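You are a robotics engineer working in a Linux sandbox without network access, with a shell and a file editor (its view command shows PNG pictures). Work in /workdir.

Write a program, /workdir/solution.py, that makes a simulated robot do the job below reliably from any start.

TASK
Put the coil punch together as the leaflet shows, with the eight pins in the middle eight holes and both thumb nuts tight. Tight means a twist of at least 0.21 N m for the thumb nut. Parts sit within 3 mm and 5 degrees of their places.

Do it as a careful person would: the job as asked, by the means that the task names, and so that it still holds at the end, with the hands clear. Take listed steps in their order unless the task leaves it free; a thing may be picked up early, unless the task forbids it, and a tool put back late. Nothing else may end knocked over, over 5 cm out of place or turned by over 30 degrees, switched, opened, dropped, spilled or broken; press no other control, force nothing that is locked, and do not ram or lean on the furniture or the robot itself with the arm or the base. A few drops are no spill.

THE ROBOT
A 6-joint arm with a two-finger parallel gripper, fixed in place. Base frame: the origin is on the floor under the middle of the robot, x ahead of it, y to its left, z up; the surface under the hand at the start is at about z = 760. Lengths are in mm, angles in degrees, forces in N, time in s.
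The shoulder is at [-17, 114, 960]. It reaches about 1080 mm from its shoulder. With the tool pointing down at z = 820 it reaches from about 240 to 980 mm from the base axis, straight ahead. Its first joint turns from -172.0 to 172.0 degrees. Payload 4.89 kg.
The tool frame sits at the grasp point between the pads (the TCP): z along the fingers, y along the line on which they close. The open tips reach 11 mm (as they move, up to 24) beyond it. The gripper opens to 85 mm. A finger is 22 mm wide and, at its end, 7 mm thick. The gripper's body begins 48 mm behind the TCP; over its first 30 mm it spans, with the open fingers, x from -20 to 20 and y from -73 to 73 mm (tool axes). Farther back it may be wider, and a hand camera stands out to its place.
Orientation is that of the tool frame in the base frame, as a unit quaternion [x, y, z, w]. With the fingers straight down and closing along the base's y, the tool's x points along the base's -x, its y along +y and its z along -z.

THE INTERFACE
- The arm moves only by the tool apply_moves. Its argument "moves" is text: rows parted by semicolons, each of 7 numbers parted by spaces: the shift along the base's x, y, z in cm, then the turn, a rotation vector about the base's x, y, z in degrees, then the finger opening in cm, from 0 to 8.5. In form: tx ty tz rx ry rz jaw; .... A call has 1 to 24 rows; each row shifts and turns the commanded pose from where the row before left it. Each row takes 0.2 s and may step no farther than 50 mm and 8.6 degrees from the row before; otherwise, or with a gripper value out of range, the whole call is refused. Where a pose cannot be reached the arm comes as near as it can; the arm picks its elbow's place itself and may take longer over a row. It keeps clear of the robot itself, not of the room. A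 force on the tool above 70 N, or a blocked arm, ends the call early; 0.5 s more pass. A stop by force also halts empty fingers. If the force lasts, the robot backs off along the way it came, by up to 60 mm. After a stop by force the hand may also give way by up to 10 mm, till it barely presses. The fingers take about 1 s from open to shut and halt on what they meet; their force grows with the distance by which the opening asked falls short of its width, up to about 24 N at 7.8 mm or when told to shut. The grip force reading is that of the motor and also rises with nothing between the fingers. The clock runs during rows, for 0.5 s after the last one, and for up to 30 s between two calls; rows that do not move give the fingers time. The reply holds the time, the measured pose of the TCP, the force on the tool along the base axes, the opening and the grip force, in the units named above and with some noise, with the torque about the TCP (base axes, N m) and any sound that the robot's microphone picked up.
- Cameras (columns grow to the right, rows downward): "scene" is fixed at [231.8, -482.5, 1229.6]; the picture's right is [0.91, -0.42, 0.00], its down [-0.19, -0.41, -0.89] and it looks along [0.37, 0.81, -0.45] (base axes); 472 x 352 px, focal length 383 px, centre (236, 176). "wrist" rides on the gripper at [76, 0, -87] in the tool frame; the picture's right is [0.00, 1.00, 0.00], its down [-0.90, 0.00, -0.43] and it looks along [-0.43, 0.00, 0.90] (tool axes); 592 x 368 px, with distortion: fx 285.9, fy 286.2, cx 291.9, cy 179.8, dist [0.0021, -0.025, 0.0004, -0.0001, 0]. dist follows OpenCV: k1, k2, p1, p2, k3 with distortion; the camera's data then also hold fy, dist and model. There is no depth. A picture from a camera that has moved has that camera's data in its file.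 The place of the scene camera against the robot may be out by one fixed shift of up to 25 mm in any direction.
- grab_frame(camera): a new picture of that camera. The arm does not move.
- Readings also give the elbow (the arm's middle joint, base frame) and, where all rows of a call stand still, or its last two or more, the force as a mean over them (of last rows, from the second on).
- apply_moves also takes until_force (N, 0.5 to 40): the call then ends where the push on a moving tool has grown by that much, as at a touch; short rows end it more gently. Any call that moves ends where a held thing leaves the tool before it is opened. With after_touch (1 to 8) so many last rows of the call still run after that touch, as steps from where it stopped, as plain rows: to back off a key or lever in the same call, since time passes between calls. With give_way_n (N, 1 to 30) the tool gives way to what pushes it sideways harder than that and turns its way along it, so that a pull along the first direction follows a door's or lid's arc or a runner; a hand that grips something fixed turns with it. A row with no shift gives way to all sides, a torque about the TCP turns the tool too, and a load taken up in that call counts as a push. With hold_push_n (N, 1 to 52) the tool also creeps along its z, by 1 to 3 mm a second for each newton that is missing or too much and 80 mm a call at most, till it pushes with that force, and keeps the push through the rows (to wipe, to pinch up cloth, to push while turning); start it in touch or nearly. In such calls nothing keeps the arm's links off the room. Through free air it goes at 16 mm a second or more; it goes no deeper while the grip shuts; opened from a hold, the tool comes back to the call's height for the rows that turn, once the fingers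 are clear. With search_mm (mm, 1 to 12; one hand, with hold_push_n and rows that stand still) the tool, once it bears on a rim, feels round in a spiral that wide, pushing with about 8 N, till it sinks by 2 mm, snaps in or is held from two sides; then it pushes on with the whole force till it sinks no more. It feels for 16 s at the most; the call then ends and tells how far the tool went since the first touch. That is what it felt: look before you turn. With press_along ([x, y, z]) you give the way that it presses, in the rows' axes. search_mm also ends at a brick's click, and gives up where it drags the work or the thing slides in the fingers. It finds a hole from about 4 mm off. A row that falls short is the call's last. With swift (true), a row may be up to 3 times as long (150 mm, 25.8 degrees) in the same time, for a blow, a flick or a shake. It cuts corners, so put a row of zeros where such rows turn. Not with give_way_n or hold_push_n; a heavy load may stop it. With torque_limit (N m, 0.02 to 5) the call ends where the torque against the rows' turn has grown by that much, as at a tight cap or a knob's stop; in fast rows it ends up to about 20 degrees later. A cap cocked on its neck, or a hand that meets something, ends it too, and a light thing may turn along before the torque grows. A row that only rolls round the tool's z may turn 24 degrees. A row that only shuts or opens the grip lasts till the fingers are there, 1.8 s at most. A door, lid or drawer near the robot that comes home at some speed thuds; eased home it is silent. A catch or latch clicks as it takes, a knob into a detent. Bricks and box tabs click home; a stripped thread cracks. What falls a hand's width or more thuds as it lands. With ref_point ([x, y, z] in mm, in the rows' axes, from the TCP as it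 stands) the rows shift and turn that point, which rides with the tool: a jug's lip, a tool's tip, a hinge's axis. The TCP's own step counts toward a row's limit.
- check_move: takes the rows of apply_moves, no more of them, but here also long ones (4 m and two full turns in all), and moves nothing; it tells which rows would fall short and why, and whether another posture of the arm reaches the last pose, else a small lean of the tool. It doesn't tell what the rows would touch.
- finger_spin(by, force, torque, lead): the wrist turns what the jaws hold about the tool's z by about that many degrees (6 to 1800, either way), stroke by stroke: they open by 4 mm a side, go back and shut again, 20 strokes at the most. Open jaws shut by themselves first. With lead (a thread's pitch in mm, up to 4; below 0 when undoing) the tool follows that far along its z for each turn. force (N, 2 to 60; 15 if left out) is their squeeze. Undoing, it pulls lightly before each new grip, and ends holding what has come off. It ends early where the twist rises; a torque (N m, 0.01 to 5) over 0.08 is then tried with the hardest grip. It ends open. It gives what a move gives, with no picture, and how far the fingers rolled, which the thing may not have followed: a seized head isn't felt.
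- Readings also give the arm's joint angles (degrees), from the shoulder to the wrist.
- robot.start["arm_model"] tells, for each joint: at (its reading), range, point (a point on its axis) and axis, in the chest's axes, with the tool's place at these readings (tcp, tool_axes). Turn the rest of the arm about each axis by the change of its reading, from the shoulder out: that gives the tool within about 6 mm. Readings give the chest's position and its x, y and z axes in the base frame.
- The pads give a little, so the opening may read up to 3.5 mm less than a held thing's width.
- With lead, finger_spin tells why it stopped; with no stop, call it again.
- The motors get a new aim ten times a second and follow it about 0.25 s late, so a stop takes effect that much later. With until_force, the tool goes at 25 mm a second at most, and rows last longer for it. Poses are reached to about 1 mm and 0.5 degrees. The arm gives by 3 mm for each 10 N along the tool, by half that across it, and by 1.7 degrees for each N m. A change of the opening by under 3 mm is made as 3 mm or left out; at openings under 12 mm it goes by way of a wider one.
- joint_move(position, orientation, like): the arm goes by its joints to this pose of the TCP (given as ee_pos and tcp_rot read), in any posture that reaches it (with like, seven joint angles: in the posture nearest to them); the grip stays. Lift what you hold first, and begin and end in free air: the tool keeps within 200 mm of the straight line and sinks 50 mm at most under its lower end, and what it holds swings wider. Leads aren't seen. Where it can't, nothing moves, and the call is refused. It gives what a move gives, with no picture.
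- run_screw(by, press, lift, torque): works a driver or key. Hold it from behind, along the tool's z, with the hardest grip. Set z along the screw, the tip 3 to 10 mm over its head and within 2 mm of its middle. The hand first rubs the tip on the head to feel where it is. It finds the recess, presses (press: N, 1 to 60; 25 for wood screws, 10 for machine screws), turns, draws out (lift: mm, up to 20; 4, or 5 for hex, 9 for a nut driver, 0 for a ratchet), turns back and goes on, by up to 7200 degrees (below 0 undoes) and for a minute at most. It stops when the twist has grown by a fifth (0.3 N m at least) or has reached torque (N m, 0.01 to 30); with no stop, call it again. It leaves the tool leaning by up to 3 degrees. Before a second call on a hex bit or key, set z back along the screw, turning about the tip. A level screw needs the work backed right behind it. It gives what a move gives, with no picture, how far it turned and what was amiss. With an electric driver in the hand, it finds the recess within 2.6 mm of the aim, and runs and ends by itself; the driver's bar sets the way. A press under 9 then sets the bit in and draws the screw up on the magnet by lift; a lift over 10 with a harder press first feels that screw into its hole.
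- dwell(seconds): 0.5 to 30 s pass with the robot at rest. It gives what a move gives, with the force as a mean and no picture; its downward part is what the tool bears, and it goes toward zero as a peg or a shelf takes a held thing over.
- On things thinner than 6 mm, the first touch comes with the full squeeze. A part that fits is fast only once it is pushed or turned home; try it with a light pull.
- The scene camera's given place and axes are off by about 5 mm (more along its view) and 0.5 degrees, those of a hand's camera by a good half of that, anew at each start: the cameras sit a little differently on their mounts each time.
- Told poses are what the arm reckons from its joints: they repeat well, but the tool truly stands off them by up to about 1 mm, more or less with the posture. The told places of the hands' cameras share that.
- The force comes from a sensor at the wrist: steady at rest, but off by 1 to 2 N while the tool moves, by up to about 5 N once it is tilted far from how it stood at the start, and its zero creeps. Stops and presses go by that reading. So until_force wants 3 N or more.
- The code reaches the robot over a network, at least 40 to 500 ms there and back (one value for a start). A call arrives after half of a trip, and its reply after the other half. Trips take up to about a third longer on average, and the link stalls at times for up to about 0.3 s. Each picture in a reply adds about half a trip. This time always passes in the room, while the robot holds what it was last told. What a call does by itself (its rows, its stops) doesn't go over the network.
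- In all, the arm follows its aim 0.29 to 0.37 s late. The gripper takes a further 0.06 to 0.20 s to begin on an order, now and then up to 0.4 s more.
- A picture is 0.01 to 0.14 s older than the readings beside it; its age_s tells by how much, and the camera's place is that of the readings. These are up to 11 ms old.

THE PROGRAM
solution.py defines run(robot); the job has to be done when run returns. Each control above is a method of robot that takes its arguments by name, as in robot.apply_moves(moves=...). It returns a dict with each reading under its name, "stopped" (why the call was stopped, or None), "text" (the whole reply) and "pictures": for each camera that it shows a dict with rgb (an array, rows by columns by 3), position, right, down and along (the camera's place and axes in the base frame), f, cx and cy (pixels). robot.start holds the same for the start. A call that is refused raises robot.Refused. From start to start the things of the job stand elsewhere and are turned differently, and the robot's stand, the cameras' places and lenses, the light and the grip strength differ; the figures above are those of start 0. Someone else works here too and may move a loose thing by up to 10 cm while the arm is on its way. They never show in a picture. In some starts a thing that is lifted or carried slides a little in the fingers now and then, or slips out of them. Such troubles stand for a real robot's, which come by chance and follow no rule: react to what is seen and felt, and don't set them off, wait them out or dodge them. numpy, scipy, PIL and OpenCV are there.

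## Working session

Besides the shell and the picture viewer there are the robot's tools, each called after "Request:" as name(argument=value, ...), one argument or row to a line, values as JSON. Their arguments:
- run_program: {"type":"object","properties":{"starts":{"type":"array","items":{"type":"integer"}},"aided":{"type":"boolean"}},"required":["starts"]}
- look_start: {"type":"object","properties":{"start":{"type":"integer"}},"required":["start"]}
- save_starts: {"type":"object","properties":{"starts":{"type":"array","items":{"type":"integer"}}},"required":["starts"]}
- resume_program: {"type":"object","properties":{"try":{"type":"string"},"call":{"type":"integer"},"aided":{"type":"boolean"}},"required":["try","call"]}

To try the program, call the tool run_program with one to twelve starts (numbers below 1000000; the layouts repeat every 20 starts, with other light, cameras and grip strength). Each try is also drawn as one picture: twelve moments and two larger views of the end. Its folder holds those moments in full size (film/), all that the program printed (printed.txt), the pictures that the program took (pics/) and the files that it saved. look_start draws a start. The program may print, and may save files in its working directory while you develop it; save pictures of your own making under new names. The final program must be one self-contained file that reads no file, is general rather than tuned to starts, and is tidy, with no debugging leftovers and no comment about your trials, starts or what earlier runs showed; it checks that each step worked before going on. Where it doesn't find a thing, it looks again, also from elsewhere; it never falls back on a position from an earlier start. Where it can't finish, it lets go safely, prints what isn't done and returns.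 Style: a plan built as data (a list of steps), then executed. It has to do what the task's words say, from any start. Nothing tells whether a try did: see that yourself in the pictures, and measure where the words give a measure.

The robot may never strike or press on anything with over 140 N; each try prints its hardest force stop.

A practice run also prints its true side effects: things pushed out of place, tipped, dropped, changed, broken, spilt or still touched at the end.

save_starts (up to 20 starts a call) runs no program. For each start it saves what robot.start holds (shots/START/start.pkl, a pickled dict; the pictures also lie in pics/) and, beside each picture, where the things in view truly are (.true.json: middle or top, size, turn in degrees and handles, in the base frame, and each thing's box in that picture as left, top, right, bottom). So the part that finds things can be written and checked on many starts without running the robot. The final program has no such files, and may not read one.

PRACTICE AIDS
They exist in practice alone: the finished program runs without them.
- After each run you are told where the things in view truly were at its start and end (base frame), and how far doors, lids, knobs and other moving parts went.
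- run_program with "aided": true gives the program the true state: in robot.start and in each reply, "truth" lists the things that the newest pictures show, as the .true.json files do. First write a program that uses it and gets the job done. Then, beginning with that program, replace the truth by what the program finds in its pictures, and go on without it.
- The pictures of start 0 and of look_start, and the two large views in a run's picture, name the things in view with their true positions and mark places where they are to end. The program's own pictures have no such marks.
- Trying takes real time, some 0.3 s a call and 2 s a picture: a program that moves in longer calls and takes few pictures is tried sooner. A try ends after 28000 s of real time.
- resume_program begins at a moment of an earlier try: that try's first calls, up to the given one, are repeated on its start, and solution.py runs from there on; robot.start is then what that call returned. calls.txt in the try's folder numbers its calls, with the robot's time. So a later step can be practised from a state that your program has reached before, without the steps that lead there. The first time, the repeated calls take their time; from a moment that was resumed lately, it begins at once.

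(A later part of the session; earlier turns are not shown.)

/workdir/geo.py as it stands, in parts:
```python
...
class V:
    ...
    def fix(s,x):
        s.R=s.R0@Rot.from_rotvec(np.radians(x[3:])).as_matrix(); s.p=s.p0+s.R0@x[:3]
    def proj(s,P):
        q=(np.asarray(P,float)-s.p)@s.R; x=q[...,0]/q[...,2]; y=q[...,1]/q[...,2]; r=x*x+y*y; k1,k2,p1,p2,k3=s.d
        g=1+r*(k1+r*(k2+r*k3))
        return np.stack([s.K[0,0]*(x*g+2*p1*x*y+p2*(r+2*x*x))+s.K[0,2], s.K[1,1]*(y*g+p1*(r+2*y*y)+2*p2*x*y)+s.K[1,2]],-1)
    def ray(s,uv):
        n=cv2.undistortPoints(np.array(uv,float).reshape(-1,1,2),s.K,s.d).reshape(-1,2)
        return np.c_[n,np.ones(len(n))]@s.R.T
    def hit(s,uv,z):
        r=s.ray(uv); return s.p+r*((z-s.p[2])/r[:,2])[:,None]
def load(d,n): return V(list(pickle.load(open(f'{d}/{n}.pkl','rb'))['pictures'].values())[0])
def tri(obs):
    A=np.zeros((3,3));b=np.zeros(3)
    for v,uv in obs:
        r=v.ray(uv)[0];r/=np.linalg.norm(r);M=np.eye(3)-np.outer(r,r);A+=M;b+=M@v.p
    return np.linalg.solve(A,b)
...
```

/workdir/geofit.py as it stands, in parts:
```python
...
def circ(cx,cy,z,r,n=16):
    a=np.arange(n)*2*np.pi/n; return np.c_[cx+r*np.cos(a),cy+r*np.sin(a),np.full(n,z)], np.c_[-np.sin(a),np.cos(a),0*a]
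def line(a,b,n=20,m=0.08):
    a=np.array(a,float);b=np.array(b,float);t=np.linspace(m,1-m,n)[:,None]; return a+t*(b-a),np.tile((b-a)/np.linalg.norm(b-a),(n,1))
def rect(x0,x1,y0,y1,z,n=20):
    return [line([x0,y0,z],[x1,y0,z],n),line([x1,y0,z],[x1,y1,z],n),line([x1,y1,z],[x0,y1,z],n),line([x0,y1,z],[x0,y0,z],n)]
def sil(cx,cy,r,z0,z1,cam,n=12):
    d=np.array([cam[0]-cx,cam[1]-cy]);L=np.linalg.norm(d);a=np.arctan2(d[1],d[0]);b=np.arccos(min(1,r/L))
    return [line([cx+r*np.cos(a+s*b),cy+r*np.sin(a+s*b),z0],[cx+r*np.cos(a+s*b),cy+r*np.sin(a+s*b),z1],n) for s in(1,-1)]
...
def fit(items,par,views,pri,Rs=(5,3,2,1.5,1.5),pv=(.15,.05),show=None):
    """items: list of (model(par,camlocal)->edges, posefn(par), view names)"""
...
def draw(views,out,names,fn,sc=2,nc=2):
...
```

```bash
cd /workdir; export OMP_NUM_THREADS=1; cat > g1.py <<'E'
from geofit import *
D='runs/004_start1'
v={n:load(D,n) for n in 'base0 base1 base2 base3 base4 base5 base6 pins0 pins1 stop0 spr0 spr1 bars0 bars1 pbar0 pbar1 tray0 tray1 nut0 nut1'.split()}
par=dict(c0=-2.95,c1=0,c2=4.2,c3=-.58,c4=0.04,c5=-.19,bx=699.94,by=159.68,ba=-90.53,top=40,row=25,pitch=12.7,rd=3.3,gx=85,gy1=47.5,gy0=-64,rc=14,hc=3,px=98.5,rp=4,ph=125,rt=3,dx=-63,dy0=-48,dy1=-16,rdw=3,lx=-53,X=125,Y1=65,zt=39,dz=55,dr=1.5)
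def base(p,c):
    e=[circ((i-5.5)*p['pitch'],p['row'],p['top'],p['rd'],10) for i in range(12)]
    e+=rect(-p['gx'],p['gx'],p['gy0'],p['gy1'],p['top'])
    e+=rect(-p['X'],p['X'],p['gy0'],p['Y1'],p['zt'])[1:]
    for s in(-1,1):
        e+=[circ(s*p['px'],p['row'],p['top']+p['hc'],p['rc'],24),circ(s*p['px'],p['row'],p['ph'],p['rt'],10)]+sil(s*p['px'],p['row'],p['rp'],50,100,c)
    for y in(p['dy0'],p['dy1']): e+=sil(p['dx'],y,p['rdw'],p['top']+1,p['top']+11,c,6)+[circ(p['dx'],y,p['dz'],p['dr'],8)]
    return e
pri={k:3 for k in par}; pri.update(c3=.4,c4=.4,c5=.4,pitch=.1,row=.01,ph=.01); 
N='base0 base1 base2 base3 base4 base5 base6'.split()
p,out=fit([(base,lambda p:(p['bx'],p['by'],760,p['ba']),N)],par,v,pri,Rs=(4,3,2,1.5,1.5))
for n in N: print(n, (v[n].p-v[n].p0)@v[n].R0, Rot.from_matrix(v[n].R0.T@v[n].R).as_rotvec(degrees=True))
pickle.dump(p,open('p1.pkl','wb'))
for n in v: v[n].fix(np.array([p['c%d'%j] for j in range(6)]))
f=lambda x,y,c=0,r=0:((x-888*c+.5)/1.5-.5,(y-552*r+.5)/1.5-.5)
R=Rot.from_euler('z',p['ba'],degrees=True).as_matrix();t=np.array([p['bx'],p['by'],760])
def front(n,uv):
    r=v[n].ray(uv)[0]@R;c=(v[n].p-t)@R; return c+r*(-65-c[1])/r[1]
for q in [(1147,657),(1143,696),(1510,659),(1519,698),(1038,645),(1618,650),(1013,710),(1640,714)]: print(q,front('base4',f(*q,1,1)))
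for q in [(1074,831),(1061,870),(1393,832),(1400,873),(979,819),(1496,822)]: print(q,front('spr1',f(*q,1,1)))
print('carrier h',tri([(v['bars0'],f(184,1304,0,2)),(v['bars1'],f(1130,1314,1,2))]),tri([(v['bars0'],f(692,1304,0,2)),(v['bars1'],f(1501,1315,1,2))]))
print('stop',v['stop0'].hit([f(440,585,0,1),f(439,710,0,1),f(407,749,0,1),f(471,749,0,1)],780))
print('tray',tri([(v['tray0'],f(449,834,0,1)),(v['tray1'],f(1336,774,1,1)),]),tri([(v['tray0'],f(262,643,0,1)),(v['tray1'],f(1142,660,1,1)),]),tri([(v['tray0'],f(622,745,0,1)),(v['tray1'],f(1504,724,1,1)),]))
print('handle',v['tray0'].hit([f(323,783,0,1),f(338,797,0,1),f(374,773,0,1),f(359,757,0,1)],790))
print('block',tri([(v['pins0'],f(290,208)),(v['pins1'],f(1191,211,1,0))]),tri([(v['pins0'],f(245,12)),(v['pins1'],f(1108,90,1,0))]),tri([(v['pins0'],f(606,179)),(v['pins1'],f(1482,196,1,0))]))
E
time python3 g1.py
```

```text
med 0.08775139654292244 2222
{'c0': -3.34, 'c1': 0.49, 'c2': 4.52, 'c3': -0.45, 'c4': 0.11, 'c5': -0.12, 'bx': 700.01, 'by': 159.7, 'ba': -90.58, 'top': 39.97, 'row': 25.0, 'pitch': 12.69, 'rd': 3.24, 'gx': 85.07, 'gy1': 47.47, 'gy0': -64.6, 'rc': 13.98, 'hc': 2.82, 'px': 98.02, 'rp': 3.97, 'ph': 125.0, 'rt': 3.0, 'dx': -62.51, 'dy0': -47.91, 'dy1': -16.0, 'rdw': 3.02, 'lx': -53.0, 'X': 124.67, 'Y1': 64.85, 'zt': 38.95, 'dz': 53.74, 'dr': 1.44}
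base0 [-3.36  0.5   4.58] [-0.46  0.1  -0.1 ]
base1 [-3.37  0.5   4.45] [-0.44  0.12 -0.12]
base2 [-3.35  0.5   4.52] [-0.47  0.12 -0.13]
base3 [-3.37  0.65  4.68] [-0.51  0.09 -0.1 ]
base4 [-3.27  0.5   4.51] [-0.4   0.14 -0.14]
base5 [-3.35  0.33  4.52] [-0.42  0.11 -0.14]
base6 [-3.33  0.47  4.37] [-0.44  0.11 -0.13]
(1147, 657) [ 75.34 -65.    11.54]
(1143, 696) [ 73.44 -65.    31.88]
(1510, 659) [-75.92 -65.    11.11]
(1519, 698) [-75.91 -65.    31.59]
(1038, 645) [122.95 -65.     4.68]
(1618, 650) [-123.98  -65.      4.92]
(1013, 710) [123.3  -65.    38.72]
(1640, 714) [-123.21  -65.     38.69]
(1074, 831) [ 74.75 -65.    10.93]
(1061, 870) [ 73.81 -65.    31.32]
(1393, 832) [-74.02 -65.    10.24]
(1400, 873) [-75.2  -65.    31.75]
(979, 819) [122.61 -65.     4.55]
(1496, 822) [-124.07  -65.      4.1 ]
carrier h [680.28 404.97 786.15] [645.91 597.37 786.67]
stop [[ 469.   -209.72  780.  ]
 [ 498.76 -198.47  780.  ]
 [ 513.03 -203.28  780.  ]
 [ 506.1  -185.28  780.  ]]
tray [1091.48  -70.89  780.67] [ 975.53 -157.03  779.9 ] [1026.48   18.29  779.77]
handle [[1045.27 -139.68  790.  ]
 [1054.82 -133.07  790.  ]
 [1038.45 -111.84  790.  ]
 [1028.54 -118.56  790.  ]]
block [ 776.78 -128.36  787.35] [ 709.29 -133.39  787.41] [765.36  -4.65 787.38]
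real	0m36.330s
user	0m36.151s
sys	0m0.115s
```

```bash
cd /workdir; export OMP_NUM_THREADS=1; cat > g2.py <<'E'
from geofit import *
D='runs/004_start1'
v={n:load(D,n) for n in 'pins0 pins1 stop0 spr0 spr1 bars0 bars1 pbar0 pbar1 tray0 tray1 nut0 nut1 base3 base1'.split()}
p1=pickle.load(open('p1.pkl','rb')); C={k:p1[k] for k in p1 if k[0]=='c' and len(k)==2}
pose=lambda p:(p['x'],p['y'],760,p['a'])
outs=[]
def go(m,N,fixed=(),**par):
    pri={k:2 for k in par if k not in fixed}; par.update(C); p,o=fit([(m,pose,N)],par,v,pri,Rs=(5,4,3,2,1.5,1.5),pv=(.1,.03)); outs.extend(o)
def plate(p,c):
    return [circ((i-5.5)*p['pitch'],0,p['z'],p['r'],10) for i in range(12) if i!=8]+[circ(s*p['px'],0,p['z'],p['R'],16) for s in(1,-1)]+rect(-p['X'],p['X'],-p['Y'],p['Y'],p['z'])
go(plate,['bars0','bars1'],x=663.1,y=501.2,a=-79.9,pitch=12.7,z=26,r=3.3,px=98,R=4.5,X=115,Y=17)
go(plate,['bars0','bars1'],x=599,y=489.8,a=-79.9,pitch=12.7,z=20,r=3.6,px=98,R=4.5,X=115,Y=17)
def bar(p,c): return [circ(s*p['px'],0,p['z'],p['R'],16) for s in(1,-1)]+rect(-p['X'],p['X'],-p['Y'],p['Y'],p['z'])+[line([-100,p['Y'],p['z0']],[100,p['Y'],p['z0']])][:1]
go(bar,['pbar0','pbar1'],x=814.5,y=419.5,a=85,z=21,px=98,R=4.5,X=115,Y=14,z0=13)
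def stop(p,c): return [circ(0,s*p['py'],20,p['R'],16) for s in(1,-1)]+rect(-p['X'],p['X'],-p['Y'],p['Y'],20)
go(stop,['stop0'],x=483.9,y=-204.1,a=-69.3,py=16,R=3.4,X=10,Y=28)
def nut(p,c): return [circ(0,0,p['z'],p['r'],16),circ(0,0,p['z'],p['R'],24)]
go(nut,['nut0','nut1'],('a',),x=640,y=-9.5,a=0,z=14,r=4.2,R=15)
def spr(p,c): return [circ(0,0,p['z'],p['r'],16),circ(0,0,p['z'],p['R'],24)]+sil(0,0,p['R2'],3,22,c)
go(spr,['spr0','spr1'],('a',),x=538,y=202.5,a=0,z=24,r=6,R=9,R2=9)
def pins(p,c):
    e=[]
    for i in range(4):
        for j in range(2):
            x,y=(i-1.5)*p['sx'],(j-.5)*p['sy']; e+=[circ(x,y,p['z'],p['r'],16)]
            if c[1]<-40: e+=sil(x,y,p['R'],47,53,c,5)+sil(x,y,p['rs'],30,38,c,5)+[(lambda a,b:(a[9:16],b[9:16]))(*circ(x,y,p['zb'],p['R'],16))]
    return e+rect(-p['X'],p['X'],-p['Y'],p['Y'],p['zt'])
go(pins,['pins0','pins1','nut1'],x=737.5,y=-69.5,a=-85,sx=30,sy=36,z=55,r=5,R=5.5,rs=3,zb=44,X=62,Y=34,zt=27)
draw(v,outs,['bars1','pbar1','pins1','spr1'],'v/s.png',sc=2)
E
time python3 g2.py
```

```text
med 0.09627222202579042 444
{'x': 662.81, 'y': 501.47, 'a': -79.97, 'pitch': 12.67, 'z': 26.24, 'r': 3.11, 'px': 97.74, 'R': 4.33, 'X': 114.69, 'Y': 16.98}
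med 0.07827877038698992 311
{'x': 599.07, 'y': 490.22, 'a': -79.97, 'pitch': 12.67, 'z': 20.13, 'r': 3.64, 'px': 97.76, 'R': 4.34, 'X': 114.82, 'Y': 17.04}
med 0.08660447096444401 261
{'x': 814.38, 'y': 419.98, 'a': 85.27, 'z': 21.18, 'px': 97.53, 'R': 4.56, 'X': 114.27, 'Y': 13.76, 'z0': 11.54}
med 0.06883486166596417 90
{'x': 483.78, 'y': -204.1, 'a': -69.48, 'py': 15.95, 'R': 3.45, 'X': 9.82, 'Y': 27.68}
med 0.15471896982607974 80
{'x': 639.81, 'y': -9.87, 'z': 15.13, 'r': 4.18, 'R': 14.6}
med 0.12222923299745805 121
{'x': 538.27, 'y': 203.3, 'z': 24.41, 'r': 5.95, 'R': 8.64, 'R2': 8.72}
med 0.15090174051807043 982
{'x': 737.23, 'y': -69.79, 'a': -84.91, 'sx': 29.94, 'sy': 35.92, 'z': 54.82, 'r': 5.21, 'R': 5.44, 'rs': 2.95, 'zb': 44.92, 'X': 61.84, 'Y': 33.87, 'zt': 27.86}
real	0m14.718s
user	0m14.527s
sys	0m0.132s
```

View /workdir/v/s.png

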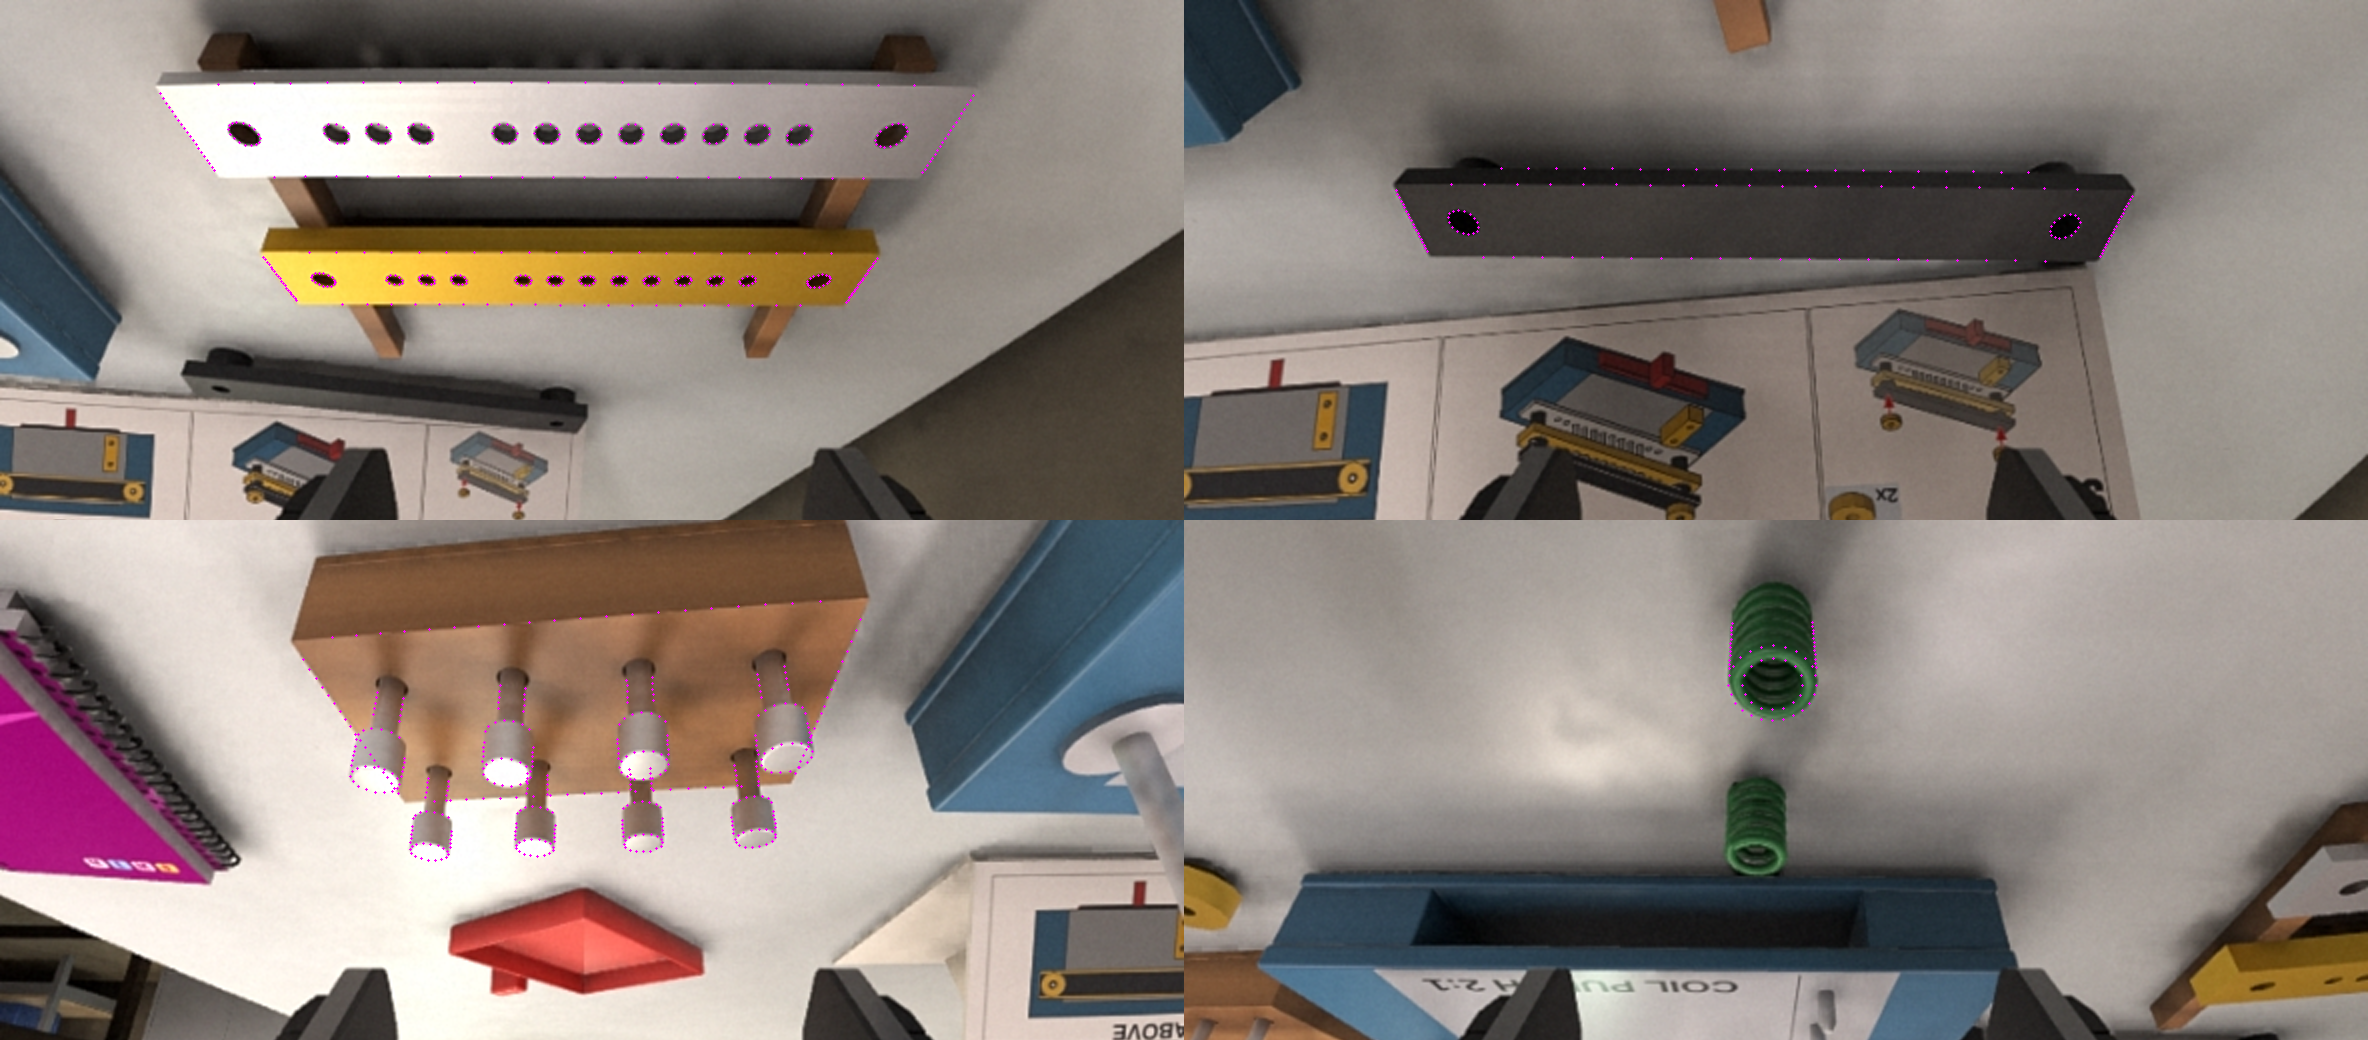

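```bash
cd /workdir; export OMP_NUM_THREADS=1; cat > g3.py <<'E'
from geo import *
D='runs/003_start0'
v=[load(D,'leaf%d'%i) for i in range(9)]
def f(x,y):
    k=(y//368)*3+x//592; return (v[k],(591-x%592,367-y%368))
TL=tri([f(665,191),f(210,192),f(218,442)]);TR=tri([f(1729,202),f(1709,442)])
a=tri([f(220,236),f(227,479),f(669,236)]);b=tri([f(213,965),f(661,967)]);c=tri([f(1716,978),f(1723,976)]) ;d=tri([f(1037,972),f(1472,974)]); e=tri([f(1721,251),f(1706,482)])
print(TL,TR,np.linalg.norm(TL-TR),a,b,d,e)
P=np.array([TL,TR,a,b,d,e]);m=P.mean(0);n=np.linalg.svd(P-m)[2][2];n*=np.sign(n[2]);print(n,np.degrees(np.arcsin(n[2])),(P-m)@n)
ex=np.cross([0,0,1],n);ex/=np.linalg.norm(ex);up=np.cross(n,ex);print(ex,up)
top=(TL+TR)/2;top-=n*((top-m)@n); L=(top[2]-760)/up[2];o=top-up*L;print('origin',o,L)
U,W=np.meshgrid(np.arange(-250,250,.5),np.arange(360,-20,-.5));G=o+U[...,None]*ex+W[...,None]*up
w0=V(pickle.load(open('shots/0/start.pkl','rb'))['pictures']['wrist'])
acc=[]
for x in v+[w0]:
    uv=x.proj(G).astype(np.float32);im=cv2.remap(x.rgb,uv[...,0],uv[...,1],cv2.INTER_CUBIC).astype(float)
    ok=(uv[...,0]>2)&(uv[...,0]<590)&(uv[...,1]>2)&((uv[...,1]<220)|((abs(uv[...,0]-298)<95)&(uv[...,1]<366)))&(np.abs(((G-x.p)@x.R)[...,0]/((G-x.p)@x.R)[...,2])<1.1)
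    im[~ok]=np.nan;acc.append(im)
im=np.nanmedian(acc[:9],0); im=np.where(np.isnan(im),acc[9],im);im=np.nan_to_num(im).astype(np.uint8)
for u in range(-200,201,100): cv2.putText(im,str(u),(int((u+250)*2)-15,15),0,.5,(255,0,0),1); cv2.line(im,(int((u+250)*2),15),(int((u+250)*2),30),(255,0,0))
for w in range(0,351,50): cv2.putText(im,str(w),(0,int((360-w)*2)),0,.5,(255,0,0),1); cv2.line(im,(0,int((360-w)*2)),(50,int((360-w)*2)),(255,0,0))
Image.fromarray(im).save('v/s.png')
E
python3 g3.py 2>/dev/null
```

```text
[ 983.08  612.13 1021.86] [ 960.03  191.4  1021.51] 421.3645299562454 [965.52 603.11 995.68] [877.1  607.96 842.63] [864.97 356.88 843.71] [943.86 200.74 995.36]
[-0.86  0.05  0.5 ] 30.244667407646443 [-0.78 -0.48  0.76  0.18 -0.4   0.73]
[-0.05 -1.    0.  ] [ 0.5  -0.03  0.86]
origin [818.47 409.95 760.  ] 303.2851080302632
```

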